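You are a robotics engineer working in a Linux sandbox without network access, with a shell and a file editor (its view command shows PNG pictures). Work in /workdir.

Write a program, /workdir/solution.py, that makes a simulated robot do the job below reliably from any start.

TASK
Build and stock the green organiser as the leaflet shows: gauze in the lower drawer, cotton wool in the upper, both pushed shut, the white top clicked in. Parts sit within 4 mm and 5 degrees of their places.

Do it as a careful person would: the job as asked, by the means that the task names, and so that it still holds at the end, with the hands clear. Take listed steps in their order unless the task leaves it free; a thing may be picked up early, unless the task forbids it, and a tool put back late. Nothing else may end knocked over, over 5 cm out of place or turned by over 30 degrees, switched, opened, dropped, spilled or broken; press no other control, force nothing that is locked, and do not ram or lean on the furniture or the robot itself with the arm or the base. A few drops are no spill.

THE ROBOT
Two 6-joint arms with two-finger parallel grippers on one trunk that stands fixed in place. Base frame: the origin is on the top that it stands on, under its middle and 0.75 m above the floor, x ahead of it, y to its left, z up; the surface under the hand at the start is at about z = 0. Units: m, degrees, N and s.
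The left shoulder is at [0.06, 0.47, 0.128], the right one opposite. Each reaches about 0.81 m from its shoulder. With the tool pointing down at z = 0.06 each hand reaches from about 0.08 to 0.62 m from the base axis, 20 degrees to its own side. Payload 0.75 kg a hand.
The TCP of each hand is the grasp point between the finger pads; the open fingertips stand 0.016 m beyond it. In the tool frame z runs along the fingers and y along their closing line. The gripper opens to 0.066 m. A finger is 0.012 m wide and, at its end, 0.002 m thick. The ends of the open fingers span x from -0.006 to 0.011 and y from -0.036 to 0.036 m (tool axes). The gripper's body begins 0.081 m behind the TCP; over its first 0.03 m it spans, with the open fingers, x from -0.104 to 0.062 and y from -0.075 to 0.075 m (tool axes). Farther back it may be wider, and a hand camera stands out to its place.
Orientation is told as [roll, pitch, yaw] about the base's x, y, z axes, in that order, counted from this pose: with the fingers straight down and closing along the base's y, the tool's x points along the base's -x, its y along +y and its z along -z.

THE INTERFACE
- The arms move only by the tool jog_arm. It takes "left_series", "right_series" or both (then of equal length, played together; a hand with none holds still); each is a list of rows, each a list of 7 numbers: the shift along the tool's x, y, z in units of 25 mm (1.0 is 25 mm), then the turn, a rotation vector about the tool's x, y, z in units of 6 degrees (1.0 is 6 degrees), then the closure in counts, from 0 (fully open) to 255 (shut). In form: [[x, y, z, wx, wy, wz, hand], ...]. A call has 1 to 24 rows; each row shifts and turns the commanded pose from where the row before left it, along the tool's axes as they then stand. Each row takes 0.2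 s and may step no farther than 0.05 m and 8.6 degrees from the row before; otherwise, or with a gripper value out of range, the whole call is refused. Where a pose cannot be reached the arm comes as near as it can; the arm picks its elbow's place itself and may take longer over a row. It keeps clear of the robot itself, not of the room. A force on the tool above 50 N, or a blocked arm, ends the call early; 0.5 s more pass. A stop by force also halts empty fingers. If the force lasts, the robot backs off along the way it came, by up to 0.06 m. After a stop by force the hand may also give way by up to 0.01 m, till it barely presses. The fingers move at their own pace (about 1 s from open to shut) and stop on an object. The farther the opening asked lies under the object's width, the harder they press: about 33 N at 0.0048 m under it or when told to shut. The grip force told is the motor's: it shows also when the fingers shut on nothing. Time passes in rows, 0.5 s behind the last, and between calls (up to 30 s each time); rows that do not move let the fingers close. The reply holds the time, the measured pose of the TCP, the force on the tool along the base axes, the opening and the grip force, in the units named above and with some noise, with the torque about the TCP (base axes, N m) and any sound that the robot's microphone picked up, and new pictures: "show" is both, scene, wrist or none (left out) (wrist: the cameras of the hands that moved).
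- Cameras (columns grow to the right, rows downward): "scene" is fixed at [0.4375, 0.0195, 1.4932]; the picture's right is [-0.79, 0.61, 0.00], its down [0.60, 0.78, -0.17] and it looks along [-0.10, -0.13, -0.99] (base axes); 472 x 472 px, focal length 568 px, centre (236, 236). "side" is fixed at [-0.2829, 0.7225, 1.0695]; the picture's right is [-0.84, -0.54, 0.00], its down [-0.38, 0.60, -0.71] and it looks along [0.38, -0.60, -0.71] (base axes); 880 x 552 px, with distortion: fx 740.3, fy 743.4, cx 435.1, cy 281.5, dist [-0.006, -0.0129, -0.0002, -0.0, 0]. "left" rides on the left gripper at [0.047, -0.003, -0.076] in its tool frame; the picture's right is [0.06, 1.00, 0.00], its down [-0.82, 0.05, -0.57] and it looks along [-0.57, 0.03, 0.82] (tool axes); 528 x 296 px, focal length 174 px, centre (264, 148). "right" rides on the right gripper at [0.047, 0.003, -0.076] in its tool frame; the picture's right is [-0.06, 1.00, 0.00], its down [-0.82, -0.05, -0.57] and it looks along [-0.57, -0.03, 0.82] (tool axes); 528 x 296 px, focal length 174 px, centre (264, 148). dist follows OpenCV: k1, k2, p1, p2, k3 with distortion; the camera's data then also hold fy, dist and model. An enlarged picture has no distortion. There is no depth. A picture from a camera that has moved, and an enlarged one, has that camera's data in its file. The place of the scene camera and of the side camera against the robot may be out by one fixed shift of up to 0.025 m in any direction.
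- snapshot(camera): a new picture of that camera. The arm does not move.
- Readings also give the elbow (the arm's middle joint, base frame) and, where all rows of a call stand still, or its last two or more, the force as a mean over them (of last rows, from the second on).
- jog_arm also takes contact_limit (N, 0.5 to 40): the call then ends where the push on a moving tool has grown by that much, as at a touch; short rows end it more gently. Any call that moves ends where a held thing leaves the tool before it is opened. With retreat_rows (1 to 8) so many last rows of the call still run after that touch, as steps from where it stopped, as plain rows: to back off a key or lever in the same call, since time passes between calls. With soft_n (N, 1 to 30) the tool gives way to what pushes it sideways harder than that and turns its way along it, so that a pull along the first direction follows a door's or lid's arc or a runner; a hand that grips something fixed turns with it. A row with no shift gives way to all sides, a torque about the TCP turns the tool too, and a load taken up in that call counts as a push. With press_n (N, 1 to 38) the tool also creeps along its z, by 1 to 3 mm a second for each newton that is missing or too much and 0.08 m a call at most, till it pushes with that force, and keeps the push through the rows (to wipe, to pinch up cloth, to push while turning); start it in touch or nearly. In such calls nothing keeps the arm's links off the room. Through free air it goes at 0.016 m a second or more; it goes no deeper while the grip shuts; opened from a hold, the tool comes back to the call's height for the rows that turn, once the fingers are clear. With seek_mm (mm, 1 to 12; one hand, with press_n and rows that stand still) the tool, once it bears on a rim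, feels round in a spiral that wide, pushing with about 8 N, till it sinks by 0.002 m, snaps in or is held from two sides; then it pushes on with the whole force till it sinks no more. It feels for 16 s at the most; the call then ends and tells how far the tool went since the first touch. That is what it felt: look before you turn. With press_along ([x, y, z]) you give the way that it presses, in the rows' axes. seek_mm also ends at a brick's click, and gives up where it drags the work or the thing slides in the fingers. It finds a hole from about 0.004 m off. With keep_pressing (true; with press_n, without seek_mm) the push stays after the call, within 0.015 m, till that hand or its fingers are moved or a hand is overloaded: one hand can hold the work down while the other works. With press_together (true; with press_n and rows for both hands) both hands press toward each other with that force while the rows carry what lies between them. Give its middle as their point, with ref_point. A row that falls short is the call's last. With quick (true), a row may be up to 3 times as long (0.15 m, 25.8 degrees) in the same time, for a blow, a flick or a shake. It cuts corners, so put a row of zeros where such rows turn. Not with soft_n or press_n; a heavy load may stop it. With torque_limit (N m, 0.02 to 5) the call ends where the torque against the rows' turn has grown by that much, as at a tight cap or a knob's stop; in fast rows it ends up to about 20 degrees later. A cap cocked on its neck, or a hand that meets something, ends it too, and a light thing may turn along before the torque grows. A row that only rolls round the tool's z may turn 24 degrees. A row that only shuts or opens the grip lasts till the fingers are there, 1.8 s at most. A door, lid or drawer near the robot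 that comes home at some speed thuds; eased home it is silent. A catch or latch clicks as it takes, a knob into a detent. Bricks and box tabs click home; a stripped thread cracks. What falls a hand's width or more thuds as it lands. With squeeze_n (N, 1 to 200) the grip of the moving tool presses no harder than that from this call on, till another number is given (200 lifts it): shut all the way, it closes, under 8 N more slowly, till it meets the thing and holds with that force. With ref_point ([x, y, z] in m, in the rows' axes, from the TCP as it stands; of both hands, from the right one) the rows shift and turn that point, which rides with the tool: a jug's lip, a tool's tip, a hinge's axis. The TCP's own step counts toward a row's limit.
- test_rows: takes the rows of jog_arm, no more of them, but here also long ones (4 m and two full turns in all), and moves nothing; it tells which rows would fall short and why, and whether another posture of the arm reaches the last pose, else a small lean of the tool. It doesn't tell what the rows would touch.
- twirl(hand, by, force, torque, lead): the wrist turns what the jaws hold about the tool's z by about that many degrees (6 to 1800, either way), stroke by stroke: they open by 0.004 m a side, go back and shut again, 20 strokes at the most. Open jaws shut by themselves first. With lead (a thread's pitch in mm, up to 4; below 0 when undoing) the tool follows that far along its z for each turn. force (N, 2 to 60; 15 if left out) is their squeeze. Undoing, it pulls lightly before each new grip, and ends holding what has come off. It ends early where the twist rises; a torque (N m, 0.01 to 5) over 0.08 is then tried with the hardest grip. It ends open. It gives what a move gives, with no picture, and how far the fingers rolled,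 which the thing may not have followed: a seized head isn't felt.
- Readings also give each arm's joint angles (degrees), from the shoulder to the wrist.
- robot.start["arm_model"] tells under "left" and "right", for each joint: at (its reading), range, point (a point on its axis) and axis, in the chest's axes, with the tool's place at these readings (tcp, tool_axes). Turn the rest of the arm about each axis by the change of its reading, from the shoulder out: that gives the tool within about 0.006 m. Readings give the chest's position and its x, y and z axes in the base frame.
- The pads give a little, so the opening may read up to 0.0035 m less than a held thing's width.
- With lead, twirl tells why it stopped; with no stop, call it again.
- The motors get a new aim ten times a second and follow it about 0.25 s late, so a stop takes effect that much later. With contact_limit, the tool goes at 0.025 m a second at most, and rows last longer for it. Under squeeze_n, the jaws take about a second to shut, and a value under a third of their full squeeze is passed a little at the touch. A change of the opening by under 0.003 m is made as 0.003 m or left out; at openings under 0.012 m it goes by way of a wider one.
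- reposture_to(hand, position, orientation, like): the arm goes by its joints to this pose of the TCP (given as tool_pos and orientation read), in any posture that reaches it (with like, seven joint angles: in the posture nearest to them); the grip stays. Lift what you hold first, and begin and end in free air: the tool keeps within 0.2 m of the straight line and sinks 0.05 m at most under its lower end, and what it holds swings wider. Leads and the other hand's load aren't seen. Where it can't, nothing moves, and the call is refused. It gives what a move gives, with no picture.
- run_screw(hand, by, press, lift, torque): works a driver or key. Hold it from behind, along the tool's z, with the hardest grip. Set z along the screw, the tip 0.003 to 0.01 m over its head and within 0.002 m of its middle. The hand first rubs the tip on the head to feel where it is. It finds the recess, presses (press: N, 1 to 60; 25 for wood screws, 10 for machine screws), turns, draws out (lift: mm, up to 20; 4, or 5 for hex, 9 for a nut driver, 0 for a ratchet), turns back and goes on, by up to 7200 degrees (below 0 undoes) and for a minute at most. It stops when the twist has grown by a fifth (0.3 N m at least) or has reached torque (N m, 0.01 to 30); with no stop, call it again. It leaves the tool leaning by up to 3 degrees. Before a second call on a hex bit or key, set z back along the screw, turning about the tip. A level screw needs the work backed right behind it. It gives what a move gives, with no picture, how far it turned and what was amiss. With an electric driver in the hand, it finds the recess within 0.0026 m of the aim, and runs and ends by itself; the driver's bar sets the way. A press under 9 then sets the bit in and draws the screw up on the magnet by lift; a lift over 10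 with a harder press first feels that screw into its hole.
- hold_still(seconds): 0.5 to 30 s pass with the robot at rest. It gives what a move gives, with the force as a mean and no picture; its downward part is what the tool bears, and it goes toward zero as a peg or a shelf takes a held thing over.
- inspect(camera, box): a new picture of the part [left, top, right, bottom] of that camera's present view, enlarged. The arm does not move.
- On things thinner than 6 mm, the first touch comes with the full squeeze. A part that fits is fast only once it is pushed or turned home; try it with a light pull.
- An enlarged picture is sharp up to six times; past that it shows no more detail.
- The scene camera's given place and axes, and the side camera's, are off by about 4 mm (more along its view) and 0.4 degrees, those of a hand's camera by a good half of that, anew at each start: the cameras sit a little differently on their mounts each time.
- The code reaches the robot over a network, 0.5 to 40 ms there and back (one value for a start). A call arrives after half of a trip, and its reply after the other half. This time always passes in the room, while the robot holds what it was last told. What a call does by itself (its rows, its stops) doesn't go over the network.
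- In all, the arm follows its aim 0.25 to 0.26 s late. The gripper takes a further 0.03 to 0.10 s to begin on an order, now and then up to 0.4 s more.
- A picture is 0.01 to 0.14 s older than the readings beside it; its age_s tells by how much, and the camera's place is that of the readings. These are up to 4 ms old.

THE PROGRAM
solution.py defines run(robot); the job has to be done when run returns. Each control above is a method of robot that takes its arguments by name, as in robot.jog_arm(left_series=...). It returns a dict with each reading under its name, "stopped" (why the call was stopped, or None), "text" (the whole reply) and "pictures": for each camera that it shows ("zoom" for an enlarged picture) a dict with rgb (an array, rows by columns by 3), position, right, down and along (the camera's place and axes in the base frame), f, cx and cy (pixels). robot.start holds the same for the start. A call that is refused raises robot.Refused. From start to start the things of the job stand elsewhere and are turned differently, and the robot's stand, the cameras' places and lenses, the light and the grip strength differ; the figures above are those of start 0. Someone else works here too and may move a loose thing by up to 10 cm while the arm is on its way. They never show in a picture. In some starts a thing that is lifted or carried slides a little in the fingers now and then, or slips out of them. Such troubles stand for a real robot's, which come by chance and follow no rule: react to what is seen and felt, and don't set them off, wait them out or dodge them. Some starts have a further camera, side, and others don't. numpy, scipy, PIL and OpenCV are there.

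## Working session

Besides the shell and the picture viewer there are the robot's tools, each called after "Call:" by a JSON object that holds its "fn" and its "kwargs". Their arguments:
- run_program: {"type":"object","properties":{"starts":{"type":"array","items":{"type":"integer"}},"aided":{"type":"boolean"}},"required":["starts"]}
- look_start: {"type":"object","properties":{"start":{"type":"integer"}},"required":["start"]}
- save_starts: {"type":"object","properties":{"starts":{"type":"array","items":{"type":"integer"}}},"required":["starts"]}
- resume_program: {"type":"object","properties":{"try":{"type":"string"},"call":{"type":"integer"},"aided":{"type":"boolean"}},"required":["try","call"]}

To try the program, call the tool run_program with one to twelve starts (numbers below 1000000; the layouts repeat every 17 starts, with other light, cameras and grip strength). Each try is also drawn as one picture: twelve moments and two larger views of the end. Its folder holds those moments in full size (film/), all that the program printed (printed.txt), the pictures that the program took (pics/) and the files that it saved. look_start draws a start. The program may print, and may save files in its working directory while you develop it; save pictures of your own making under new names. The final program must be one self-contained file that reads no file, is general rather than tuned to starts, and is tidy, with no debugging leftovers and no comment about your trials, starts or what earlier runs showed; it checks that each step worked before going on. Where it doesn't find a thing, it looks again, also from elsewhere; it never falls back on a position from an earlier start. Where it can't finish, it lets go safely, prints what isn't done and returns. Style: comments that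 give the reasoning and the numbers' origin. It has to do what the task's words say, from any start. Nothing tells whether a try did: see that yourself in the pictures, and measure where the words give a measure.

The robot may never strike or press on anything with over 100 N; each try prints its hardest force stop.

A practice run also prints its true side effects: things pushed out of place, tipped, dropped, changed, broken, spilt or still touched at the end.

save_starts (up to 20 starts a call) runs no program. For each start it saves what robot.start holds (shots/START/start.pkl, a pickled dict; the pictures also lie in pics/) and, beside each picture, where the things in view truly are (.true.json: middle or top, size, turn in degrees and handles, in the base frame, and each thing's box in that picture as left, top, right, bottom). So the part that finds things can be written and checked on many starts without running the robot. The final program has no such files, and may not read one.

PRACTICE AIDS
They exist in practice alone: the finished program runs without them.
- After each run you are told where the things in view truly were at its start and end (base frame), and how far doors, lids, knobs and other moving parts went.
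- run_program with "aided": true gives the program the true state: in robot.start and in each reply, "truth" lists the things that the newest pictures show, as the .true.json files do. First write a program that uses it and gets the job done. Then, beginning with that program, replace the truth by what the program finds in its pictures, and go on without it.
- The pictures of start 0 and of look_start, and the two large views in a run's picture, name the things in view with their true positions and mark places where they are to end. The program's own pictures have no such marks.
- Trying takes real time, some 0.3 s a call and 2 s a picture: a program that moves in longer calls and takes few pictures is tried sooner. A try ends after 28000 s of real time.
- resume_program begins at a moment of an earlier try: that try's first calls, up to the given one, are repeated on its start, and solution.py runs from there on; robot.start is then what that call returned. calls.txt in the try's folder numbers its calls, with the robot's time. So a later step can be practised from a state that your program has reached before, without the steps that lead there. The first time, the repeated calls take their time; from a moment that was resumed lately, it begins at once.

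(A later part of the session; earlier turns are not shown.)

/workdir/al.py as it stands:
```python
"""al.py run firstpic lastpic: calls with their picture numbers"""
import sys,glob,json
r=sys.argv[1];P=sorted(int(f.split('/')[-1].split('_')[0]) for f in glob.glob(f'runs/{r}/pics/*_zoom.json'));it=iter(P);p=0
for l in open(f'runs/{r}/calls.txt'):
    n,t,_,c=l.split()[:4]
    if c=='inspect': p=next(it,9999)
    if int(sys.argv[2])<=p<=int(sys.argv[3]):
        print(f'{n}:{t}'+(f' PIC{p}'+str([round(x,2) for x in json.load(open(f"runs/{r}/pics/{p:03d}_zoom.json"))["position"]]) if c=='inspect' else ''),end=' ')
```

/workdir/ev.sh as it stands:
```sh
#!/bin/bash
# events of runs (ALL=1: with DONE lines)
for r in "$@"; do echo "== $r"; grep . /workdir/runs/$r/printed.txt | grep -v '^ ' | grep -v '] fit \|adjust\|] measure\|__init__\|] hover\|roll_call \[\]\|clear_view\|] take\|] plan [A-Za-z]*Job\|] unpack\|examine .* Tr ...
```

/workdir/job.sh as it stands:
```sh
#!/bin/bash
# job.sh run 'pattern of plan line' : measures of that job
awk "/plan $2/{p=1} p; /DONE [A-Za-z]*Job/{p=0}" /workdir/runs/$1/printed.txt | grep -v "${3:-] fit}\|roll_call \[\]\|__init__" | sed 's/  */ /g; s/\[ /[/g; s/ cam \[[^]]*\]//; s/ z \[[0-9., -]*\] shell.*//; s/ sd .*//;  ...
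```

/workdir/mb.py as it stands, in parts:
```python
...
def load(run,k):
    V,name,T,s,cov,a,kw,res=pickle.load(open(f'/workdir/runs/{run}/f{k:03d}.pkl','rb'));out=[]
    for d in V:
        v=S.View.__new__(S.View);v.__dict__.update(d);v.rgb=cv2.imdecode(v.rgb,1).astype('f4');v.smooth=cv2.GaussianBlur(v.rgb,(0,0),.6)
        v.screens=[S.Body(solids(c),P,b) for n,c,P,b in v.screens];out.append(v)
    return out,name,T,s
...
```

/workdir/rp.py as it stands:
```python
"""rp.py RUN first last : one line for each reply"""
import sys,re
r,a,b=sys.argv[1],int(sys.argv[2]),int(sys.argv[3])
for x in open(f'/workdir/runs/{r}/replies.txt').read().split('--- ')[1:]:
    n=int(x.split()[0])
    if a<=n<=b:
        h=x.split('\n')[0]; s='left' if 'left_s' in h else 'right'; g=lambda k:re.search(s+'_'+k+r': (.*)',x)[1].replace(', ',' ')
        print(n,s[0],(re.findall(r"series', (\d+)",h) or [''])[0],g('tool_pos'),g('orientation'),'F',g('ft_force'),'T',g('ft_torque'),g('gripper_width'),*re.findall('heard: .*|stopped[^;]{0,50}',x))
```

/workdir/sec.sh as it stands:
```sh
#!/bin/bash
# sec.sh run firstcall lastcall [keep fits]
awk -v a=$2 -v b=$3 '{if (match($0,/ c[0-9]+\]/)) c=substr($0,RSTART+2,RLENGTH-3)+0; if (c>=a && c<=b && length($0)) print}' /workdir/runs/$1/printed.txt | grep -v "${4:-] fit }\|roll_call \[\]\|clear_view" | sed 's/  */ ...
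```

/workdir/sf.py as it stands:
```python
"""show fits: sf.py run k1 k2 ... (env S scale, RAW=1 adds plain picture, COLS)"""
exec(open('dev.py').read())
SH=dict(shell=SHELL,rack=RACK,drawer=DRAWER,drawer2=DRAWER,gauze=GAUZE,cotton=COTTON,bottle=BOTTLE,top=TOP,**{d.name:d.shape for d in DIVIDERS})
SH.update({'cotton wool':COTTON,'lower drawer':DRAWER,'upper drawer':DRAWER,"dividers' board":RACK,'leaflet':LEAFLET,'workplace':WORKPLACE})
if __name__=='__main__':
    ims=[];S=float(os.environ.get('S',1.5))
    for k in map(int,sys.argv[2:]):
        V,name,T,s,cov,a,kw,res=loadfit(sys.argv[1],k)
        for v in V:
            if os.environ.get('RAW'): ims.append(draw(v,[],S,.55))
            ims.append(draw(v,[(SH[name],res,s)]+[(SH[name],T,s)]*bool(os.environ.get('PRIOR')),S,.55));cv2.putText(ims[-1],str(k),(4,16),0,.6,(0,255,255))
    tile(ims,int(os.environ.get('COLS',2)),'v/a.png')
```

Call:
{"fn": "run_program", "kwargs": {"starts": [195,213,214,215,216,217,218,219,220,221,223,224], "aided": true}}

```text
start 195: the program ran to its end; ended at 1142 s after 719 calls; force stops 0; side effects: none; picture: runs/036_start195/film.png
truly, at the start (base frame, m): green organiser shell middle [0.397, -0.074, 0.043], turned -90.0 degrees; tall long divider middle [0.324, -0.339, 0.034], turned -98.0 degrees; low long divider middle [0.268, -0.331, 0.024], turned -98.0 degrees; tall short divider middle [0.204, -0.389, 0.033], turned -98.0 degrees; low short divider middle [0.223, -0.253, 0.022], turned -98.0 degrees; low short divider middle [0.214, -0.321, 0.022], turned -98.0 degrees; surgical spirit bottle middle [0.373, -0.294, 0.057], turned 154.0 degrees; green drawer middle [0.263, 0.293, 0.02], turned 91.0 degrees; green drawer middle [0.153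, 0.106, 0.018], turned -166.0 degrees; gauze pack middle [0.442, 0.167, 0.011], turned 92.0 degrees; folded cotton wool middle [0.514, 0.25, 0.013], turned -69.0 degrees; organiser top middle [0.413, -0.475, 0.007], turned -101.0 degrees; drawer board middle [0.352, 0.202, -0.004], turned -95.0 degrees; binder clip middle [0.279, -0.501, 0.39], turned -10.0 degrees; binder clip jaw middle [0.277, -0.508, 0.399], turned to -0.0 degrees (shut 0.0, open 40.0); divider board middle [0.327, -0.339, 0.004], turned -98.0 degrees
truly, at the end (base frame, m): green organiser shell middle [0.4, -0.071, 0.043], turned -91.0 degrees; tall long divider middle [0.418, -0.117, 0.028], turned 89.0 degrees; low long divider middle [0.376, -0.116, 0.017], turned 89.0 degrees; tall short divider middle [0.446, -0.118, 0.025], turned -1.0 degrees; low short divider middle [0.35, -0.091, 0.015], turned 179.0 degrees; low short divider middle [0.349, -0.14, 0.015], turned 0.0 degrees; surgical spirit bottle middle [0.447, -0.156, 0.05], turned 167.0 degrees; green drawer middle [0.394, 0.004, 0.06], turned -91.0 degrees; green drawer middle [0.394, 0.003, 0.014], turned -91.0 degrees; gauze pack middle [0.404, 0.004, 0.008], turned 89.0 degrees; folded cotton wool middle [0.406, 0.004, 0.055], turned -91.0 degrees; organiser top middle [0.401, 0.004, 0.094], turned -91.0 degrees; clear tape middle [0.331, 0.362, 0.001]; white plastic pouch middle [0.332, 0.429, -0.002]; drawer board middle [0.352, 0.202, -0.004], turned -95.0 degrees; upper organiser drawer middle [0.694, 0.171, 0.055], slid to 0.0 (shut 0.0, open 0.123)
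truly, parts that move: binder clip jaw turns from 0 (shut) to 40 (open) degrees: -0 at the start, -0 to -0 on the way, -0 at the end; upper organiser drawer slides from 0 (shut) to 123 (open) mm: 0 at the start, 0 to 0 on the way, 0 at the end; lower organiser drawer slides from 0 (shut) to 123 (open) mm: 1.4 at the start, 1.4 to 1.4 on the way, 1.4 at the end

start 213: the program ran to its end; ended at 1183 s after 738 calls; force stops 0; side effects: none; picture: runs/036_start213/film.png
truly, at the start (base frame, m): green organiser shell middle [0.398, -0.109, 0.052], turned -99.0 degrees; tall long divider middle [0.325, -0.39, 0.043], turned -87.0 degrees; low long divider middle [0.269, -0.393, 0.031], turned -87.0 degrees; tall short divider middle [0.215, -0.466, 0.04], turned -87.0 degrees; low short divider middle [0.207, -0.324, 0.029], turned -87.0 degrees; low short divider middle [0.211, -0.395, 0.029], turned -87.0 degrees; surgical spirit bottle middle [0.59, 0.078, 0.058], turned 104.0 degrees; green drawer middle [0.346, 0.23, 0.029], turned -157.0 degrees; green drawer middle [0.153, -0.007, 0.02], turned 157.0 degrees; gauze pack middle [0.5, 0.16, 0.019], turned 76.0 degrees; folded cotton wool middle [0.547, 0.272, 0.021], turned -167.0 degrees; organiser top middle [0.417, -0.479, 0.017], turned -12.0 degrees; drawer board middle [0.391, 0.19, 0.004], turned -99.0 degrees; divider board middle [0.331, -0.39, 0.011], turned -87.0 degrees; binder clip middle [0.257, -0.506, 0.397], turned -15.0 degrees; binder clip jaw middle [0.255, -0.513, 0.405], turned to -0.0 degrees (shut 0.0, open 40.0)
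truly, at the end (base frame, m): green organiser shell middle [0.405, -0.112, 0.052], turned -100.0 degrees; tall long divider middle [0.416, -0.162, 0.037], turned -100.0 degrees; low long divider middle [0.372, -0.154, 0.025], turned -100.0 degrees; tall short divider middle [0.445, -0.167, 0.034], turned -11.0 degrees; low short divider middle [0.35, -0.124, 0.024], turned -11.0 degrees; low short divider middle [0.341, -0.174, 0.024], turned -10.0 degrees; surgical spirit bottle middle [0.439, -0.206, 0.06], turned -71.0 degrees; green drawer middle [0.411, -0.035, 0.07], turned -100.0 degrees; green drawer middle [0.411, -0.033, 0.023], turned -100.0 degrees; gauze pack middle [0.419, -0.035, 0.016], turned 80.0 degrees; folded cotton wool middle [0.419, -0.035, 0.065], turned -100.0 degrees; organiser top middle [0.419, -0.035, 0.106], turned 79.0 degrees; white plastic pouch middle [0.39, 0.415, 0.006]; clear tape middle [0.383, 0.349, 0.009]; drawer board middle [0.391, 0.19, 0.004], turned -99.0 degrees
truly, parts that move: binder clip jaw turns from 0 (shut) to 40 (open) degrees: -0 at the start, -0 to -0 on the way, -0 at the end; upper organiser drawer slides from 0 (shut) to 129 (open) mm: 0 at the start, 0 to 0 on the way, 0 at the end; lower organiser drawer slides from 0 (shut) to 129 (open) mm: 1.5 at the start, 1.5 to 1.5 on the way, 1.5 at the end

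start 214: the program ran to its end; ended at 964 s after 649 calls; force stops 0; side effects: none; picture: runs/036_start214/film.png
truly, at the start (base frame, m): green organiser shell middle [0.372, -0.062, 0.048], turned -87.0 degrees; tall long divider middle [0.396, -0.393, 0.039], turned -75.0 degrees; low long divider middle [0.343, -0.408, 0.027], turned -75.0 degrees; tall short divider middle [0.307, -0.487, 0.036], turned -75.0 degrees; low short divider middle [0.271, -0.355, 0.026], turned -75.0 degrees; low short divider middle [0.289, -0.421, 0.026], turned -75.0 degrees; surgical spirit bottle middle [0.501, -0.043, 0.053], turned -103.0 degrees; green drawer middle [0.259, 0.255, 0.026], turned -85.0 degrees; green drawer middle [0.211, 0.094, 0.026], turned 9.0 degrees; gauze pack middle [0.416, 0.158, 0.017], turned 14.0 degrees; folded cotton wool middle [0.52, 0.256, 0.017], turned -147.0 degrees; organiser top middle [0.488, -0.397, 0.014], turned 15.0 degrees; drawer board middle [0.343, 0.199, 0.002], turned -85.0 degrees; divider board middle [0.401, -0.392, 0.008], turned -75.0 degrees; binder clip middle [0.323, -0.513, 0.395], turned -5.0 degrees; binder clip jaw middle [0.323, -0.52, 0.403], turned to -0.0 degrees (shut 0.0, open 40.0)
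truly, at the end (base frame, m): green organiser shell middle [0.375, -0.064, 0.048], turned -87.0 degrees; tall long divider middle [0.396, -0.107, 0.033], turned 93.0 degrees; low long divider middle [0.354, -0.11, 0.022], turned -87.0 degrees; tall short divider middle [0.425, -0.106, 0.03], turned 3.0 degrees; low short divider middle [0.326, -0.087, 0.02], turned -177.0 degrees; low short divider middle [0.329, -0.136, 0.02], turned 3.0 degrees; surgical spirit bottle middle [0.427, -0.145, 0.056], turned -114.0 degrees; green drawer middle [0.363, 0.011, 0.065], turned -87.0 degrees; green drawer middle [0.361, 0.012, 0.02], turned -87.0 degrees; gauze pack middle [0.37, 0.011, 0.013], turned 93.0 degrees; folded cotton wool middle [0.373, 0.01, 0.06], turned -88.0 degrees; organiser top middle [0.37, 0.012, 0.1], turned 93.0 degrees; drawer board middle [0.343, 0.199, 0.002], turned -85.0 degrees; clear tape middle [0.29, 0.35, 0.006]; white plastic pouch middle [0.284, 0.417, 0.003]
truly, parts that move: binder clip jaw turns from 0 (shut) to 40 (open) degrees: -0 at the start, -0 to -0 on the way, -0 at the end; upper organiser drawer slides from 0 (shut) to 128 (open) mm: 0 at the start, 0 to 0 on the way, 0 at the end; lower organiser drawer slides from 0 (shut) to 128 (open) mm: 1.5 at the start, 1.5 to 1.5 on the way, 1.5 at the end

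start 215: the program ran to its end; ended at 974 s after 764 calls; force stops 0; side effects: none; picture: runs/036_start215/film.png
truly, at the start (base frame, m): green organiser shell middle [0.402, -0.09, 0.056], turned -93.0 degrees; tall long divider middle [0.329, -0.369, 0.046], turned -94.0 degrees; low long divider middle [0.266, -0.365, 0.033], turned -94.0 degrees; tall short divider middle [0.2, -0.436, 0.042], turned -94.0 degrees; low short divider middle [0.21, -0.283, 0.031], turned -94.0 degrees; low short divider middle [0.205, -0.359, 0.031], turned -94.0 degrees; surgical spirit bottle middle [0.477, -0.271, 0.071], turned -85.0 degrees; green drawer middle [0.283, 0.257, 0.03], turned -97.0 degrees; green drawer middle [0.269, 0.141, 0.03], turned -97.0 degrees; gauze pack middle [0.499, 0.121, 0.019], turned 12.0 degrees; folded cotton wool middle [0.529, 0.273, 0.021], turned -2.0 degrees; organiser top middle [0.449, -0.407, 0.018], turned 31.0 degrees; binder clip middle [0.267, -0.512, 0.398], turned -13.0 degrees; binder clip jaw middle [0.266, -0.519, 0.406], turned to -0.0 degrees (shut 0.0, open 40.0); oil dropper bottle middle [0.393, -0.6, 0.432], turned -175.0 degrees; muscle gel tube middle [0.323, -0.597, 0.449], turned 177.0 degrees
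truly, at the end (base frame, m): green organiser shell middle [0.442, -0.109, 0.056], turned -92.0 degrees; tall long divider middle [0.461, -0.16, 0.039], turned -92.0 degrees; low long divider middle [0.415, -0.159, 0.027], turned -92.0 degrees; tall short divider middle [0.493, -0.161, 0.036], turned -2.0 degrees; low short divider middle [0.387, -0.13, 0.025], turned -2.0 degrees; low short divider middle [0.384, -0.185, 0.025], turned -2.0 degrees; surgical spirit bottle middle [0.476, -0.272, 0.071], turned -86.0 degrees; green drawer middle [0.283, 0.257, 0.03], turned -97.0 degrees; green drawer middle [0.275, 0.139, 0.03], turned -98.0 degrees; gauze pack middle [0.499, 0.121, 0.019], turned 12.0 degrees; folded cotton wool middle [0.529, 0.273, 0.021], turned -2.0 degrees; organiser top middle [0.448, -0.407, 0.018], turned 31.0 degrees; binder clip middle [0.267, -0.512, 0.398], turned -13.0 degrees; binder clip jaw middle [0.266, -0.519, 0.406], turned to -0.0 degrees (shut 0.0, open 40.0); glue stick middle [0.244, -0.593, 0.439], turned 177.0 degrees; drawer board middle [0.354, 0.189, 0.004], turned -97.0 degrees
truly, parts that move: binder clip jaw turns from 0 (shut) to 40 (open) degrees: -0 at the start, -0 to -0 on the way, -0 at the end; upper organiser drawer slides from 0 (shut) to 121 (open) mm: -0 at the start, -0 to -0 on the way, -0 at the end; lower organiser drawer slides from 0 (shut) to 121 (open) mm: 1.4 at the start, 1.4 to 1.4 on the way, 1.4 at the end

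start 216: the program ran to its end; ended at 1285 s after 776 calls; force stops 0; side effects: none; picture: runs/036_start216/film.png
truly, at the start (base frame, m): green organiser shell middle [0.408, -0.106, 0.049], turned -104.0 degrees; tall long divider middle [0.346, -0.375, 0.04], turned -97.0 degrees; low long divider middle [0.292, -0.368, 0.029], turned -97.0 degrees; tall short divider middle [0.228, -0.428, 0.037], turned -97.0 degrees; low short divider middle [0.245, -0.292, 0.027], turned -97.0 degrees; low short divider middle [0.237, -0.359, 0.027], turned -97.0 degrees; surgical spirit bottle middle [0.196, -0.024, 0.054], turned -29.0 degrees; green drawer middle [0.282, 0.255, 0.027], turned -94.0 degrees; green drawer middle [0.171, 0.136, 0.026], turned 80.0 degrees; gauze pack middle [0.525, 0.095, 0.016], turned 127.0 degrees; folded cotton wool middle [0.529, 0.26, 0.019], turned 60.0 degrees; organiser top middle [0.054, -0.22, 0.006], turned 174.0 degrees; binder clip middle [0.26, -0.51, 0.396], turned -13.0 degrees; binder clip jaw middle [0.258, -0.517, 0.405], turned to -0.0 degrees (shut 0.0, open 40.0); drawer board middle [0.355, 0.185, 0.002], turned -94.0 degrees; muscle gel tube middle [0.315, -0.596, 0.441], turned 177.0 degrees
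truly, at the end (base frame, m): green organiser shell middle [0.412, -0.127, 0.049], turned -102.0 degrees; tall long divider middle [0.421, -0.174, 0.034], turned -102.0 degrees; low long divider middle [0.38, -0.165, 0.023], turned -102.0 degrees; tall short divider middle [0.449, -0.18, 0.031], turned -12.0 degrees; low short divider middle [0.359, -0.136, 0.021], turned 169.0 degrees; low short divider middle [0.349, -0.184, 0.021], turned -11.0 degrees; surgical spirit bottle middle [0.442, -0.219, 0.057], turned 132.0 degrees; green drawer middle [0.42, -0.052, 0.066], turned -102.0 degrees; green drawer middle [0.42, -0.05, 0.021], turned -102.0 degrees; gauze pack middle [0.424, -0.053, 0.014], turned 79.0 degrees; folded cotton wool middle [0.431, -0.053, 0.061], turned 79.0 degrees; organiser top middle [0.427, -0.053, 0.101], turned -102.0 degrees; white plastic pouch middle [0.355, 0.416, 0.004]; clear tape middle [0.351, 0.349, 0.007]; drawer board middle [0.355, 0.185, 0.002], turned -94.0 degrees; upper organiser drawer middle [0.705, 0.143, 0.062], slid to -0.0 (shut 0.0, open 0.124)
truly, parts that move: binder clip jaw turns from 0 (shut) to 40 (open) degrees: -0 at the start, -0 to -0 on the way, -0 at the end; upper organiser drawer slides from 0 (shut) to 124 (open) mm: -0 at the start, -0 to -0 on the way, -0 at the end; lower organiser drawer slides from 0 (shut) to 124 (open) mm: 1.4 at the start, 1.4 to 1.4 on the way, 1.4 at the end

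start 217: the program ran to its end; ended at 1064 s after 707 calls; force stops 0; side effects: none; picture: runs/036_start217/film.png
truly, at the start (base frame, m): green organiser shell middle [0.408, -0.037, 0.047], turned -76.0 degrees; tall long divider middle [0.366, -0.331, 0.038], turned -92.0 degrees; low long divider middle [0.309, -0.329, 0.026], turned -92.0 degrees; tall short divider middle [0.248, -0.398, 0.035], turned -92.0 degrees; low short divider middle [0.253, -0.254, 0.024], turned -92.0 degrees; low short divider middle [0.25, -0.325, 0.024], turned -92.0 degrees; surgical spirit bottle middle [0.277, -0.162, 0.053], turned 9.0 degrees; green drawer middle [0.241, 0.324, 0.024], turned 105.0 degrees; green drawer middle [0.172, 0.183, 0.023], turned -91.0 degrees; gauze pack middle [0.39, 0.186, 0.014], turned 66.0 degrees; folded cotton wool middle [0.519, 0.232, 0.016], turned 147.0 degrees; organiser top middle [0.491, -0.359, 0.011], turned -179.0 degrees; binder clip middle [0.338, -0.444, 0.391], turned -5.0 degrees; binder clip jaw middle [0.337, -0.451, 0.399], turned to -0.0 degrees (shut 0.0, open 40.0); drawer board middle [0.346, 0.268, -0.002], turned -84.0 degrees; divider board middle [0.372, -0.331, 0.005], turned -92.0 degrees
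truly, at the end (base frame, m): green organiser shell middle [0.406, -0.036, 0.047], turned -76.0 degrees; tall long divider middle [0.437, -0.077, 0.032], turned 104.0 degrees; low long divider middle [0.394, -0.088, 0.02], turned -76.0 degrees; tall short divider middle [0.466, -0.069, 0.029], turned 14.0 degrees; low short divider middle [0.361, -0.07, 0.018], turned -166.0 degrees; low short divider middle [0.374, -0.12, 0.018], turned 14.0 degrees; surgical spirit bottle middle [0.475, -0.109, 0.056], turned 15.0 degrees; green drawer middle [0.379, 0.04, 0.065], turned -76.0 degrees; green drawer middle [0.379, 0.038, 0.018], turned -76.0 degrees; gauze pack middle [0.386, 0.041, 0.01], turned 104.0 degrees; folded cotton wool middle [0.385, 0.039, 0.06], turned 104.0 degrees; organiser top middle [0.387, 0.041, 0.102], turned -76.0 degrees; clear tape middle [0.309, 0.42, 0.003]; white plastic pouch middle [0.304, 0.486, 0.0]; upper organiser drawer middle [0.689, 0.264, 0.058], slid to -0.0 (shut 0.0, open 0.124); drawer board middle [0.346, 0.268, -0.002], turned -84.0 degrees
truly, parts that move: binder clip jaw turns from 0 (shut) to 40 (open) degrees: -0 at the start, -0 to -0 on the way, -0 at the end; upper organiser drawer slides from 0 (shut) to 124 (open) mm: -0 at the start, -0 to -0 on the way, -0 at the end; lower organiser drawer slides from 0 (shut) to 124 (open) mm: 1.4 at the start, 1.4 to 1.4 on the way, 1.4 at the end

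start 218: the program ran to its end; ended at 386 s after 146 calls; force stops 0; side effects: none; picture: runs/036_start218/film.png
truly, at the start (base frame, m): green organiser shell middle [0.381, -0.144, 0.053], turned -92.0 degrees; tall long divider middle [0.336, -0.455, 0.043], turned -103.0 degrees; low long divider middle [0.281, -0.442, 0.032], turned -103.0 degrees; tall short divider middle [0.208, -0.496, 0.04], turned -103.0 degrees; low short divider middle [0.242, -0.358, 0.03], turned -103.0 degrees; low short divider middle [0.226, -0.427, 0.03], turned -103.0 degrees; surgical spirit bottle middle [0.224, -0.243, 0.058], turned 149.0 degrees; green drawer middle [0.314, 0.217, 0.03], turned -92.0 degrees; green drawer middle [0.187, 0.062, 0.028], turned -54.0 degrees; gauze pack middle [0.541, 0.093, 0.02], turned 134.0 degrees; folded cotton wool middle [0.522, 0.219, 0.022], turned 89.0 degrees; organiser top middle [0.425, -0.45, 0.017], turned -30.0 degrees; white plastic pouch middle [0.355, 0.361, 0.006]; binder clip middle [0.276, -0.567, 0.399], turned -12.0 degrees; binder clip jaw middle [0.274, -0.574, 0.407], turned to -0.0 degrees (shut 0.0, open 40.0); clear tape middle [0.352, 0.294, 0.009]
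truly, at the end (base frame, m): green organiser shell middle [0.283, -0.103, 0.053], turned -105.0 degrees; tall long divider middle [0.321, -0.451, 0.023], turned -103.0 degrees; low long divider middle [0.28, -0.442, 0.032], turned -103.0 degrees; tall short divider middle [0.208, -0.496, 0.04], turned -103.0 degrees; low short divider middle [0.242, -0.358, 0.03], turned -103.0 degrees; low short divider middle [0.225, -0.427, 0.03], turned -103.0 degrees; surgical spirit bottle middle [0.224, -0.243, 0.058], turned 149.0 degrees; green drawer middle [0.314, 0.217, 0.03], turned -92.0 degrees; green drawer middle [0.187, 0.062, 0.028], turned -54.0 degrees; gauze pack middle [0.541, 0.093, 0.02], turned 133.0 degrees; folded cotton wool middle [0.522, 0.219, 0.022], turned 89.0 degrees; organiser top middle [0.424, -0.449, 0.017], turned -30.0 degrees
truly, parts that move: binder clip jaw turns from 0 (shut) to 40 (open) degrees: -0 at the start, -0 to -0 on the way, -0 at the end; upper organiser drawer slides from 0 (shut) to 127 (open) mm: 0 at the start, 0 to 0 on the way, 0 at the end; lower organiser drawer slides from 0 (shut) to 127 (open) mm: 1.5 at the start, 1.5 to 1.5 on the way, 1.5 at the end

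start 219: the program ran to its end; ended at 416 s after 152 calls; force stops 0; side effects: none; picture: runs/036_start219/film.png
truly, at the start (base frame, m): green organiser shell middle [0.386, -0.1, 0.051], turned -85.0 degrees; tall long divider middle [0.396, -0.393, 0.041], turned -86.0 degrees; low long divider middle [0.334, -0.398, 0.029], turned -86.0 degrees; tall short divider middle [0.278, -0.477, 0.038], turned -86.0 degrees; low short divider middle [0.268, -0.325, 0.027], turned -86.0 degrees; low short divider middle [0.273, -0.401, 0.027], turned -86.0 degrees; surgical spirit bottle middle [0.233, -0.343, 0.04], turned 13.0 degrees; green drawer middle [0.167, 0.205, 0.026], turned 148.0 degrees; green drawer middle [0.177, 0.023, 0.023], turned 85.0 degrees; gauze pack middle [0.537, 0.068, 0.011], turned -38.0 degrees; folded cotton wool middle [0.387, 0.096, 0.018], turned 144.0 degrees; organiser top middle [0.508, -0.366, 0.013], turned 14.0 degrees; white plastic pouch middle [0.293, 0.401, 0.001]; glue stick middle [0.308, -0.614, 0.432], turned -175.0 degrees; muscle gel tube middle [0.388, -0.607, 0.444], turned -175.0 degrees; oil dropper bottle middle [0.458, -0.601, 0.425], turned -167.0 degrees
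truly, at the end (base frame, m): green organiser shell middle [0.386, -0.1, 0.051], turned -85.0 degrees; tall long divider middle [0.396, -0.393, 0.041], turned -86.0 degrees; low long divider middle [0.334, -0.398, 0.029], turned -86.0 degrees; tall short divider middle [0.278, -0.477, 0.038], turned -86.0 degrees; low short divider middle [0.268, -0.325, 0.027], turned -86.0 degrees; low short divider middle [0.273, -0.401, 0.027], turned -86.0 degrees; surgical spirit bottle middle [0.233, -0.343, 0.04], turned 13.0 degrees; green drawer middle [0.167, 0.205, 0.026], turned 148.0 degrees; green drawer middle [0.177, 0.023, 0.023], turned 85.0 degrees; gauze pack middle [0.537, 0.068, 0.011], turned -38.0 degrees; folded cotton wool middle [0.387, 0.096, 0.018], turned 144.0 degrees; organiser top middle [0.508, -0.366, 0.013], turned 14.0 degrees; white plastic pouch middle [0.293, 0.401, 0.001]; drawer board middle [0.333, 0.177, 0.0], turned -85.0 degrees
truly, parts that move: upper organiser drawer slides from 0 (shut) to 130 (open) mm: 0 at the start, 0 to 0 on the way, 0 at the end; lower organiser drawer slides from 0 (shut) to 130 (open) mm: 1.5 at the start, 1.5 to 1.5 on the way, 1.5 at the end; binder clip jaw turns from 0 (shut) to 40 (open) degrees: -0 at the start, -0 to -0 on the way, -0 at the end

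start 220: the program ran to its end; ended at 880 s after 426 calls; force stops 0; side effects: none; picture: runs/036_start220/film.png
truly, at the start (base frame, m): green organiser shell middle [0.396, -0.084, 0.052], turned -94.0 degrees; tall long divider middle [0.333, -0.378, 0.041], turned -97.0 degrees; low long divider middle [0.271, -0.37, 0.029], turned -97.0 degrees; tall short divider middle [0.2, -0.438, 0.038], turned -97.0 degrees; low short divider middle [0.219, -0.284, 0.027], turned -97.0 degrees; low short divider middle [0.21, -0.36, 0.027], turned -97.0 degrees; surgical spirit bottle middle [0.098, -0.297, 0.057], turned 65.0 degrees; green drawer middle [0.24, 0.233, 0.025], turned 82.0 degrees; green drawer middle [0.208, 0.066, 0.024], turned -32.0 degrees; gauze pack middle [0.368, 0.106, 0.014], turned -70.0 degrees; folded cotton wool middle [0.514, 0.205, 0.017], turned 66.0 degrees; organiser top middle [0.44, -0.489, 0.013], turned 26.0 degrees; binder clip middle [0.25, -0.502, 0.392], turned -14.0 degrees; binder clip jaw middle [0.248, -0.509, 0.401], turned to -0.0 degrees (shut 0.0, open 40.0); muscle gel tube middle [0.304, -0.588, 0.441], turned 176.0 degrees; glue stick middle [0.224, -0.582, 0.43], turned 176.0 degrees
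truly, at the end (base frame, m): green organiser shell middle [0.38, -0.076, 0.052], turned -95.0 degrees; tall long divider middle [0.397, -0.128, 0.035], turned -95.0 degrees; low long divider middle [0.349, -0.124, 0.022], turned -95.0 degrees; tall short divider middle [0.429, -0.131, 0.032], turned -5.0 degrees; low short divider middle [0.322, -0.093, 0.02], turned 175.0 degrees; low short divider middle [0.317, -0.149, 0.02], turned -5.0 degrees; surgical spirit bottle middle [0.098, -0.297, 0.057], turned 65.0 degrees; green drawer middle [0.24, 0.233, 0.025], turned 82.0 degrees; green drawer middle [0.379, 0.011, 0.02], turned -95.0 degrees; gauze pack middle [0.367, 0.111, 0.014], turned -75.0 degrees; folded cotton wool middle [0.514, 0.205, 0.017], turned 66.0 degrees; organiser top middle [0.441, -0.489, 0.013], turned 25.0 degrees
truly, parts that move: binder clip jaw turns from 0 (shut) to 40 (open) degrees: -0 at the start, -0 to -0 on the way, -0 at the end; upper organiser drawer slides from 0 (shut) to 125 (open) mm: -0 at the start, -0 to -0 on the way, -0 at the end; lower organiser drawer slides from 0 (shut) to 125 (open) mm: 1.4 at the start, 1.4 to 1.4 on the way, 1.4 at the end

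start 221: the program ran to its end; ended at 1250 s after 723 calls; force stops 0; side effects: none; picture: runs/036_start221/film.png
truly, at the start (base frame, m): green organiser shell middle [0.368, -0.09, 0.051], turned -82.0 degrees; tall long divider middle [0.323, -0.381, 0.042], turned -86.0 degrees; low long divider middle [0.268, -0.384, 0.03], turned -86.0 degrees; tall short divider middle [0.217, -0.455, 0.039], turned -86.0 degrees; low short divider middle [0.208, -0.317, 0.029], turned -86.0 degrees; low short divider middle [0.212, -0.386, 0.029], turned -86.0 degrees; surgical spirit bottle middle [0.205, -0.08, 0.056], turned 8.0 degrees; green drawer middle [0.243, 0.243, 0.029], turned -90.0 degrees; green drawer middle [0.167, 0.086, 0.029], turned -158.0 degrees; gauze pack middle [0.463, 0.121, 0.019], turned -155.0 degrees; folded cotton wool middle [0.453, 0.276, 0.021], turned 165.0 degrees; organiser top middle [0.433, -0.492, 0.016], turned -6.0 degrees; divider board middle [0.328, -0.38, 0.01], turned -86.0 degrees; binder clip middle [0.243, -0.538, 0.398], turned -9.0 degrees; binder clip jaw middle [0.241, -0.545, 0.406], turned to -0.0 degrees (shut 0.0, open 40.0); drawer board middle [0.317, 0.181, 0.004], turned -90.0 degrees
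truly, at the end (base frame, m): green organiser shell middle [0.366, -0.086, 0.051], turned -82.0 degrees; tall long divider middle [0.391, -0.128, 0.036], turned -82.0 degrees; low long divider middle [0.349, -0.134, 0.025], turned -82.0 degrees; tall short divider middle [0.419, -0.124, 0.033], turned 8.0 degrees; low short divider middle [0.319, -0.113, 0.023], turned -171.0 degrees; low short divider middle [0.326, -0.162, 0.023], turned -171.0 degrees; surgical spirit bottle middle [0.425, -0.162, 0.059], turned -41.0 degrees; green drawer middle [0.348, -0.012, 0.068], turned -82.0 degrees; green drawer middle [0.347, -0.012, 0.023], turned -81.0 degrees; gauze pack middle [0.354, -0.01, 0.016], turned -82.0 degrees; folded cotton wool middle [0.354, -0.011, 0.063], turned 98.0 degrees; organiser top middle [0.355, -0.011, 0.103], turned 98.0 degrees; white plastic pouch middle [0.279, 0.393, 0.006]; clear tape middle [0.279, 0.326, 0.009]; binder clip middle [0.243, -0.538, 0.398], turned -9.0 degrees; binder clip jaw middle [0.241, -0.545, 0.406], turned to -0.0 degrees (shut 0.0, open 40.0)
truly, parts that move: binder clip jaw turns from 0 (shut) to 40 (open) degrees: -0 at the start, -0 to -0 on the way, -0 at the end; upper organiser drawer slides from 0 (shut) to 122 (open) mm: -0 at the start, -0 to -0 on the way, -0 at the end; lower organiser drawer slides from 0 (shut) to 122 (open) mm: 1.4 at the start, 1.4 to 1.4 on the way, 1.4 at the end

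start 223: the program ran to its end; ended at 1331 s after 808 calls; force stops 0; side effects: none; picture: runs/036_start223/film.png
truly, at the start (base frame, m): green organiser shell middle [0.427, -0.088, 0.049], turned -81.0 degrees; tall long divider middle [0.416, -0.374, 0.04], turned -75.0 degrees; low long divider middle [0.363, -0.388, 0.028], turned -75.0 degrees; tall short divider middle [0.326, -0.468, 0.037], turned -75.0 degrees; low short divider middle [0.291, -0.334, 0.027], turned -75.0 degrees; low short divider middle [0.309, -0.401, 0.027], turned -75.0 degrees; surgical spirit bottle middle [0.526, -0.541, 0.015], turned 16.0 degrees; green drawer middle [0.239, 0.235, 0.027], turned 58.0 degrees; green drawer middle [0.194, -0.029, 0.018], turned 69.0 degrees; gauze pack middle [0.522, 0.142, 0.018], turned 58.0 degrees; folded cotton wool middle [0.43, 0.263, 0.02], turned 44.0 degrees; organiser top middle [0.072, -0.267, 0.006], turned -15.0 degrees; white plastic pouch middle [0.336, 0.438, 0.004]; binder clip middle [0.33, -0.493, 0.395], turned -7.0 degrees; divider board middle [0.421, -0.372, 0.009], turned -75.0 degrees; binder clip jaw middle [0.33, -0.5, 0.403], turned to -0.0 degrees (shut 0.0, open 40.0)
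truly, at the end (base frame, m): green organiser shell middle [0.426, -0.09, 0.049], turned -79.0 degrees; tall long divider middle [0.453, -0.13, 0.034], turned 101.0 degrees; low long divider middle [0.411, -0.139, 0.023], turned 101.0 degrees; tall short divider middle [0.481, -0.125, 0.031], turned 10.0 degrees; low short divider middle [0.38, -0.119, 0.021], turned -170.0 degrees; low short divider middle [0.39, -0.168, 0.021], turned 10.0 degrees; surgical spirit bottle middle [0.489, -0.161, 0.057], turned -165.0 degrees; green drawer middle [0.404, -0.018, 0.066], turned -79.0 degrees; green drawer middle [0.404, -0.017, 0.021], turned -79.0 degrees; gauze pack middle [0.409, -0.015, 0.014], turned 100.0 degrees; folded cotton wool middle [0.411, -0.014, 0.061], turned -79.0 degrees; organiser top middle [0.411, -0.015, 0.101], turned -79.0 degrees; clear tape middle [0.338, 0.371, 0.007]; upper organiser drawer middle [0.711, 0.202, 0.063], slid to 0.0 (shut 0.0, open 0.127); drawer board middle [0.371, 0.216, 0.003], turned -89.0 degrees; white plastic pouch middle [0.336, 0.438, 0.004]
truly, parts that move: binder clip jaw turns from 0 (shut) to 40 (open) degrees: -0 at the start, -0 to -0 on the way, -0 at the end; upper organiser drawer slides from 0 (shut) to 127 (open) mm: 0 at the start, 0 to 0 on the way, 0 at the end; lower organiser drawer slides from 0 (shut) to 127 (open) mm: 1.5 at the start, 1.5 to 1.5 on the way, 1.5 at the end

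start 224: the program ran to its end; ended at 1034 s after 655 calls; force stops 0; side effects: none; picture: runs/036_start224/film.png
truly, at the start (base frame, m): green organiser shell middle [0.419, -0.051, 0.055], turned -88.0 degrees; tall long divider middle [0.364, -0.351, 0.045], turned -90.0 degrees; low long divider middle [0.301, -0.35, 0.033], turned -91.0 degrees; tall short divider middle [0.239, -0.425, 0.042], turned -91.0 degrees; low short divider middle [0.24, -0.272, 0.031], turned -91.0 degrees; low short divider middle [0.24, -0.348, 0.031], turned -91.0 degrees; surgical spirit bottle middle [0.362, -0.242, 0.07], turned 6.0 degrees; green drawer middle [0.261, 0.222, 0.03], turned 91.0 degrees; green drawer middle [0.206, -0.068, 0.021], turned 9.0 degrees; gauze pack middle [0.501, 0.169, 0.02], turned 59.0 degrees; folded cotton wool middle [0.498, 0.308, 0.022], turned 82.0 degrees; organiser top middle [0.482, -0.418, 0.017], turned 154.0 degrees; binder clip middle [0.311, -0.477, 0.396], turned -8.0 degrees; binder clip jaw middle [0.31, -0.483, 0.404], turned to -0.0 degrees (shut 0.0, open 40.0); muscle gel tube middle [0.374, -0.556, 0.442], turned -178.0 degrees; glue stick middle [0.294, -0.56, 0.441], turned -178.0 degrees
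truly, at the end (base frame, m): green organiser shell middle [0.42, -0.051, 0.055], turned -88.0 degrees; tall long divider middle [0.442, -0.101, 0.039], turned 92.0 degrees; low long divider middle [0.395, -0.102, 0.027], turned 92.0 degrees; tall short divider middle [0.474, -0.1, 0.036], turned 2.0 degrees; low short divider middle [0.365, -0.075, 0.024], turned -178.0 degrees; low short divider middle [0.367, -0.131, 0.024], turned 2.0 degrees; surgical spirit bottle middle [0.476, -0.141, 0.064], turned 15.0 degrees; green drawer middle [0.409, 0.032, 0.074], turned -88.0 degrees; green drawer middle [0.408, 0.032, 0.024], turned -88.0 degrees; gauze pack middle [0.413, 0.032, 0.016], turned 92.0 degrees; folded cotton wool middle [0.418, 0.035, 0.069], turned 92.0 degrees; organiser top middle [0.417, 0.033, 0.113], turned -88.0 degrees; white plastic pouch middle [0.319, 0.454, 0.005]; clear tape middle [0.321, 0.388, 0.008]; drawer board middle [0.375, 0.241, 0.003], turned -87.0 degrees; upper organiser drawer middle [0.693, 0.217, 0.064], slid to 0.0 (shut 0.0, open 0.127)
truly, parts that move: binder clip jaw turns from 0 (shut) to 40 (open) degrees: -0 at the start, -0 to -0 on the way, -0 at the end; upper organiser drawer slides from 0 (shut) to 127 (open) mm: 0 at the start, 0 to 0 on the way, 0 at the end; lower organiser drawer slides from 0 (shut) to 127 (open) mm: 1.5 at the start, 1.5 to 1.5 on the way, 1.5 at the end
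```

```bash
cd /workdir; W=170 ./ev.sh 036_start215 036_start218 036_start219 036_start220 | grep -v '^$' | grep -v "VERDICT\|\] end" | awk '/examine .* False/{n++; if(n>3) next} !/examine .* False/{n=0} 1'
```

```text
== 036_start215
[240s c49] get_bearings shell err [-2.58 -2.45 -0.85 -0.25 0.22 -0.22] 1.130/1.129 room [-2.15 -0.15 0.8 ]
lower drawer: the lower drawer does not go in
Stopped, the lower drawer could not be put in its place. Not done: lower drawer, gauze, upper drawer, cotton wool, bottle, top.
== 036_start218
[218s c48] get_bearings shell err [-2.27 -1.06 -0.97 -0.25 -0.09 0.07] 1.057/1.054 room [-1.48 -1.87 0.2 ]
tall long divider: the shell has moved
tall long divider: no arm can get there
[509s c127] examine tall long divider False at [34.16 -45.41 5.56] err 5.9s
[540s c136] examine tall long divider False at [11.6 -0.8 3.79] err 10.7s
tall long divider: no arm can get there
Stopped, the tall long divider could not be put in its place. Not done: tall long divider, low long divider, left short divider, right short divider, tall short divider, 
== 036_start219
[247s c48] get_bearings shell err [-1.57 4.68 3.21 0. 0.08 0.07] 1.111/1.121 room [5.92 3.44 -0.07]
[331s c69] examine bottle False at [23.75 -35.06 2.14] err 6.1s
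[364s c80] examine bottle False at [23.1 -34.34 2.14] err 4.6s
[378s c86] examine bottle False at [24.15 -35.66 2.14] err 4.8s
[538s c148] roll_call ['bottle'] 290.5s
Stopped, not found: bottle. Not done: all steps.
== 036_start220
[230s c49] get_bearings shell err [3.89 0.05 0.4 -0.04 -0.23 -0.66] 1.142/1.142 room [1.04 -4.11 0.02]
[965s c314] plan ShiftShell shell right cost [2.61]
[988s c316] plan ShiftShell shell right cost [2.61]
[1026s c337] do DONE ShiftShell shell 60.7s
gauze: no arm can get there
Stopped, the gauze could not be put in its place. Not done: gauze, upper drawer, cotton wool, bottle, top.
```

```bash
cd /workdir && ./job.sh 036_start215 'DrawerJob lower' | head -14; ./sec.sh 036_start218 74 127 | cut -c1-175; grep "bottle" runs/036_start219/printed.txt | grep "fit " | head -3 | cut -c1-150 | tr -s ' '; for r in 215 218 219 220; do ls runs/036_start$r/film | tail -1; done
```

```text
c350] plan DrawerJob lower drawer left cost [0.61] z [0. 0.34 -0.94]
c361] take ('width', 0.0023, 32.7) 17.2s
c373] [-75.65 -166.23 113.72 -0.28 0.39 0.09] ERR [-0.06 0.63 -1.47] yaw 0.1 tilt 0
c378] [-72.77 -165.86 28.12 -0.35 0.16 0.62] ERR [0.24 -1.03 -1.16] yaw 0.6 tilt 1
c383] [-75.7 -152.11 4.87 0.02 -0.05 0.37] ERR [0.34 -0.52 -0.47] yaw 0.4 tilt 1
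c396] [-73.54 -147.16 2.67 -0.23 0.56 0.44] ERR [-1.79 -0. -0.93] yaw 0.4 tilt 0
c401] [-77.72 -155.43 1.51 -0.79 1.06 -0.2 ] ERR [-0.72 0.07 -0.18] yaw 0.8 tilt 1
c406] [-73.25 -154.81 5.77 -0.64 -0.19 0.34] ERR [-1.09 0.54 -0.38] yaw 0.3 tilt 1
c415] [-72.92 -147.4 2.46 -0. 0.62 0.91] ERR [-1.05 0.64 -1.19] yaw -0.1 tilt 0
c420] [-77.41 -153.19 0.94 -0.52 1.12 0.25] ERR [-1.22 0.47 -0.86] yaw 0.2 tilt 0
c427] [-72.87 -154.94 5.83 0.99 0.08 0.16] ERR [-1.61 0.73 -0.51] yaw 0.2 tilt 1
c437] [-70.93 -150.68 5.26 -0.02 -0.54 0.57] ERR [-1.44 0.86 -0.03] yaw 0.6 tilt 1
c442] [-74.27 -157.02 4.4 0.43 0.09 1.1 ] ERR [-2.14 0.63 -0.05] yaw 0.1 tilt 1
c446] [-74.25 -156.79 4.24 0.49 -0.01 0.95] ERR [-2.14 -0.14 -0.24] yaw -0.0 tilt 1
[317s c75] examine cotton wool True at [52.2 22.4 1.53] err [-4. 3. 3.] 10.4s
[326s c76] examine top True at [42.8 -44.8 1.18] err [2. 3. -1.]
[332s c79] examine bottle True at [22. -24.2 6.14] err [1. 2. 2.]
[333s c80] unpack [([0.23, 0.3 , 0.02]), ([0.34, 0.25, 0.01])]
[343s c82] plan DividerJob tall long divider right cost [0.45] at [-35.94 0. 65.34] z [0. 0. -1.] x [-1. 0. 0.] end [44.3 18.9 2.2]
[354s c90] take ('width', 0.0018, 32.8) 11.6s
[390s c98] __init__ [2.67 -148. 250.66] 20.6s
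[409s c102] measure [105.95 84.97 96.74 44.21 3.86 -162.62] ERR [-11.99 -6.08 27.17] yaw 4.0 tilt 51 z [0.024, 0.186] shell [0.336, -0.106, 0.053] -104.0 19.0s
tall long divider: the shell has moved
[443s c110] __init__ [-21.16 -104.77 232.2 ] 10.9s
[466s c114] measure [47.65 77.8 97.47 -30.4 -6.23 176.73] ERR [-0.32 1.13 -0.37] yaw 0.7 tilt 20 z [0.078, 0.194] shell [0.283, -0.103, 0.053] -104.0 23.5s
tall long divider: the shell has moved
tall long divider: no arm can get there
[509s c127] examine tall long divider False at [34.16 -45.41 5.56] err
[ 331s c69] fit 039 bottle*: match 0.24 sup 39 ev -10 d [ 3.69 4.85 -1.43 1.52 0.18 0.72] sd [0.95 0.3 0.17 0.32 0.53 4.66] 0.7s
[ 364s c80] fit 040 bottle*: match 0.37 sup 71 ev 9 d [-15.75 -2.34 6.9 -0.86 -5.27 -0.62] sd [0.88 0.29 0.18 0.21 0.51 4.33] 0.2s
[ 378s c86] fit 041 bottle*: match 0.32 sup 52 ev 1 d [-5.88 1.68 3.25 -6.34 0.38 0.89] sd [0.93 0.37 0.22 0.3 0.55 5.41] 0.5s
11_974s.png
11_386s.png
11_416s.png
11_880s.png
```

```bash
cd /workdir && ./sec.sh 036_start218 82 103 'roll_call\|clear_view' | cut -c1-150; python3 rp.py 036_start218 84 101 | cut -c1-200; python3 al.py 036_start218 90 115
```

```text
[343s c82] plan DividerJob tall long divider right cost [0.45] at [-35.94 0. 65.34] z [0. 0. -1.] x [-1. 0. 0.] end [44.3 18.9 2.2]
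[347s c84] fit 046 tall long divider*: match 0.83 sup 251 ev 160 d [-0.26 0.66 -0.32 1.25 0.5 -0.02]
[350s c87] fit 047 tall long divider: match 0.85 sup 221 ev 143 d [-0.64 -0.09 1.16 -0.25 0.22 -0.1 ]
[354s c90] take ('width', 0.0018, 32.8) 11.6s
[390s c98] __init__ [2.67 -148. 250.66] 20.6s
[395s c100] fit 048 shell: 7-14 match 0.12 sup 70 ev -105 d [-1.49 -2.37 -0.43 0.15 -0.09 1.01]
[401s c100] fit 049 shell*: 0-14 match 0.62 sup 316 ev 457 d [-36.6 -46.25 0.71 -0.02 0.09 -11.59]
[408s c102] fit 050 tall long divider: 7-14 match 0.63 sup 28 ev 14 d [-2.85 -1.22 -1.1 -1.08 2.15 -0.76]
[409s c102] fit 051 tall long divider*: 7-14 match 0.75 sup 67 ev 37 d [-34.48 1.56 -19.43 0.27 29.86 0.26]
[409s c102] measure [105.95 84.97 96.74 44.21 3.86 -162.62] ERR [-11.99 -6.08 27.17] yaw 4.0 tilt 51 z [0.024, 0.186] shell [0.336, -0.106, 0.053] -10
tall long divider: the shell has moved
85 r 1 [0.3425 -0.4181 0.1817] [-1.1 1.6 -107.9] F [9.9 1.5 2.4] T [-0.14 0.23 -0.03] 0.0279
86 r 5 [0.3424 -0.4177 0.105] [0.0 1.9 -108.9] F [1.1 -0.3 4.4] T [0.05 0.27 -0.03] 0.0279
88 r 4 [0.3427 -0.4179 0.0733] [0.1 1.8 -108.9] F [1.8 -0.9 5.1] T [-0.02 0.26 -0.02] 0.0279
89 r 1 [0.3424 -0.4184 0.0729] [-0.1 1.7 -108.9] F [-1.3 0.0 1.5] T [0.05 -0.05 -0.04] 0.0018
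90 r 5 [0.343 -0.418 0.1005] [0.0 1.8 -108.9] F [2.2 -0.9 -7.7] T [0.02 -0.31 0.02] 0.0018
91 r 6 [0.3429 -0.4173 0.1839] [0.2 2.0 -108.6] F [2.9 -0.1 -6.2] T [0.16 -0.27 -0.01] 0.0015
92 r 19 [0.3835 -0.3352 0.2037] [1.4 1.3 -12.7] F [-7.7 -2.9 -2.9] T [-0.12 -0.04 -0.03] 0.0015
93 r 19 [0.3997 -0.242 0.2146] [1.1 -0.7 82.4] F [-7.7 -6.4 -5.7] T [0.03 -0.38 -0.15] 0.0018
94 r 4 [0.3972 -0.2392 0.1874] [1.9 -0.4 83.2] F [2.2 -0.6 3.8] T [-0.32 0.02 -0.11] 0.0018
95 l 4 [0.4907 0.2293 0.1801] [-15.3 11.5 74.4] F [1.1 0.0 -6.3] T [-0.1 -0.32 0.05] 0.066
96 l 22 [0.4738 0.1194 0.1692] [5.1 -24.4 -33.2] F [-9.7 8.7 -3.4] T [-0.03 0.04 0.04] 0.066
97 l 22 [0.4121 -0.0079 0.1719] [35.2 19.9 -136.5] F [-7.4 12.9 -2.9] T [0.14 -0.09 0.04] 0.066
98 l 22 [0.2897 -0.1357 0.185] [-44.1 38.5 87.5] F [-2.1 5.4 2.0] T [0.21 0.14 0.3] 0.066
70:197.9 PIC92[0.49, 0.15, 0.24] 71:200.1 72:204.6 73:209.1 74:210.5 75:210.5 PIC98[0.47, 0.2, 0.25] 76:212.4 PIC99[0.31, -0.34, 0.22] 77:214.8 78:217.3 79:217.3 PIC103[0.24, -0.17, 0.25] 80:217.5 PIC104[-0.05, 0.12, 1.14] 81:219.3 82:219.3 PIC106[-0.05, 0.12, 1.14] 83:223.8 84:223.8 PIC108[0.36, -0.38, 0.26] 85:225.2 86:226.7 87:226.8 PIC111[0.36, -0.38, 0.18] 88:228.1 89:229.3 90:230.8 91:232.6 92:236.9 93:241.2 94:242.5 95:244.9 96:249.8 97:254.8 98:259.7 
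```

```bash
cd /workdir && S=0.75 python3 sf.py 036_start218 49 51; python3 -c "
import cv2;print(cv2.imread('/workdir/v/a.png').shape)"; sed -n '88,95p' runs/036_start218/replies.txt | cut -c1-10 | head -3; grep -h "measure.* tilt [1-9][0-9] " runs/0[23]*/printed.txt -H | sed 's/\/printed.txt:/ /; s/measure.*tilt/tilt/; s/ z \[.*//' | awk '{print $1,$(NF-2),$NF}' | tr '\n' ';' | cut -c1-1500
```

```text
(444, 792, 3)
left_orien
left_ft_fo
left_ft_to
runs/023_start104 c728] 11;runs/023_start104 c733] 15;runs/023_start104 c742] 12;runs/023_start104 c748] 15;runs/023_start104 c755] 15;runs/023_start104 c762] 20;runs/023_start104 c771] 18;runs/023_start104 c778] 16;runs/025_start108 c563] 11;runs/025_start114 c540] 12;runs/025_start114 c549] 12;runs/025_start114 c558] 12;runs/025_start114 c568] 12;runs/026_start114 c420] 15;runs/026_start114 c425] 15;runs/027_start167 c342] 43;runs/027_start167 c351] 42;runs/027_start167 c363] 45;runs/027_start167 c369] 41;runs/027_start167 c378] 40;runs/027_start167 c386] 44;runs/027_start167 c398] 42;runs/027_start167 c405] 45;runs/027_start167 c411] 46;runs/027_start167 c418] 45;runs/029_start167 c9] 43;runs/036_start218 c102] 51;runs/036_start218 c114] 20;
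```

View /workdir/v/a.png

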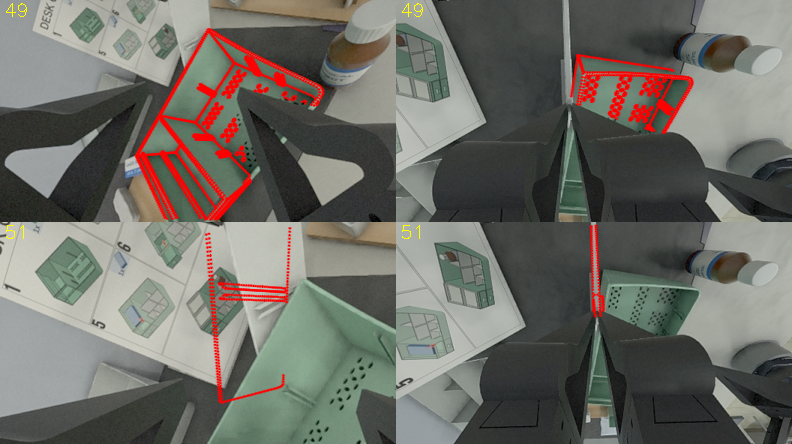

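```bash
cd /workdir && RAW=1 S=0.8 COLS=2 python3 sf.py 036_start219 39 40 41; python3 - <<'E'
import json,glob
for f in sorted(glob.glob('/workdir/shots/*/pics/*scene.true.json'),key=lambda f:(int(f.split('/')[3])%17,f)):
    n=int(f.split('/')[3]);d=json.load(open(f));d=d['things'] if isinstance(d,dict) else d
    o=[(t['name'][:14],t.get('tilt')) for t in d if t.get('tilt',0) and 6<t['tilt']<84 and t['centre'][2]<.2 and 'leaf' not in t['name']]
    if o or n%17==15: print(n%17,n,o,[ (t['centre'],t.get('tilt')) for t in d if 'spirit' in t['name']] if n%17==15 else '')
E
```

```text
1 1 [('folded cotton ', 7)] 
1 18 [('folded cotton ', 7)] 
1 35 [('folded cotton ', 7)] 
1 52 [('folded cotton ', 7)] 
7 24 [('folded cotton ', 9)] 
7 41 [('folded cotton ', 9)] 
7 58 [('folded cotton ', 9)] 
7 7 [('folded cotton ', 9)] 
8 25 [('green drawer', 10), ('organiser top', 8)] 
8 42 [('green drawer', 10), ('organiser top', 8)] 
8 8 [('green drawer', 10), ('organiser top', 8)] 
10 10 [('folded cotton ', 12)] 
10 27 [('folded cotton ', 12)] 
10 44 [('folded cotton ', 12)] 
12 12 [('gauze pack', 8)] 
12 29 [('gauze pack', 8)] 
12 46 [('gauze pack', 8)] 
12 63 [('gauze pack', 8)] 
15 15 [('green drawer', 8), ('gauze pack', 11)] [([0.215, -0.361, 0.057], 0)]
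15 32 [('green drawer', 8), ('gauze pack', 11)] [([0.213, -0.362, 0.057], 0)]
15 49 [('green drawer', 8), ('gauze pack', 11)] [([0.219, -0.357, 0.057], 0)]
```

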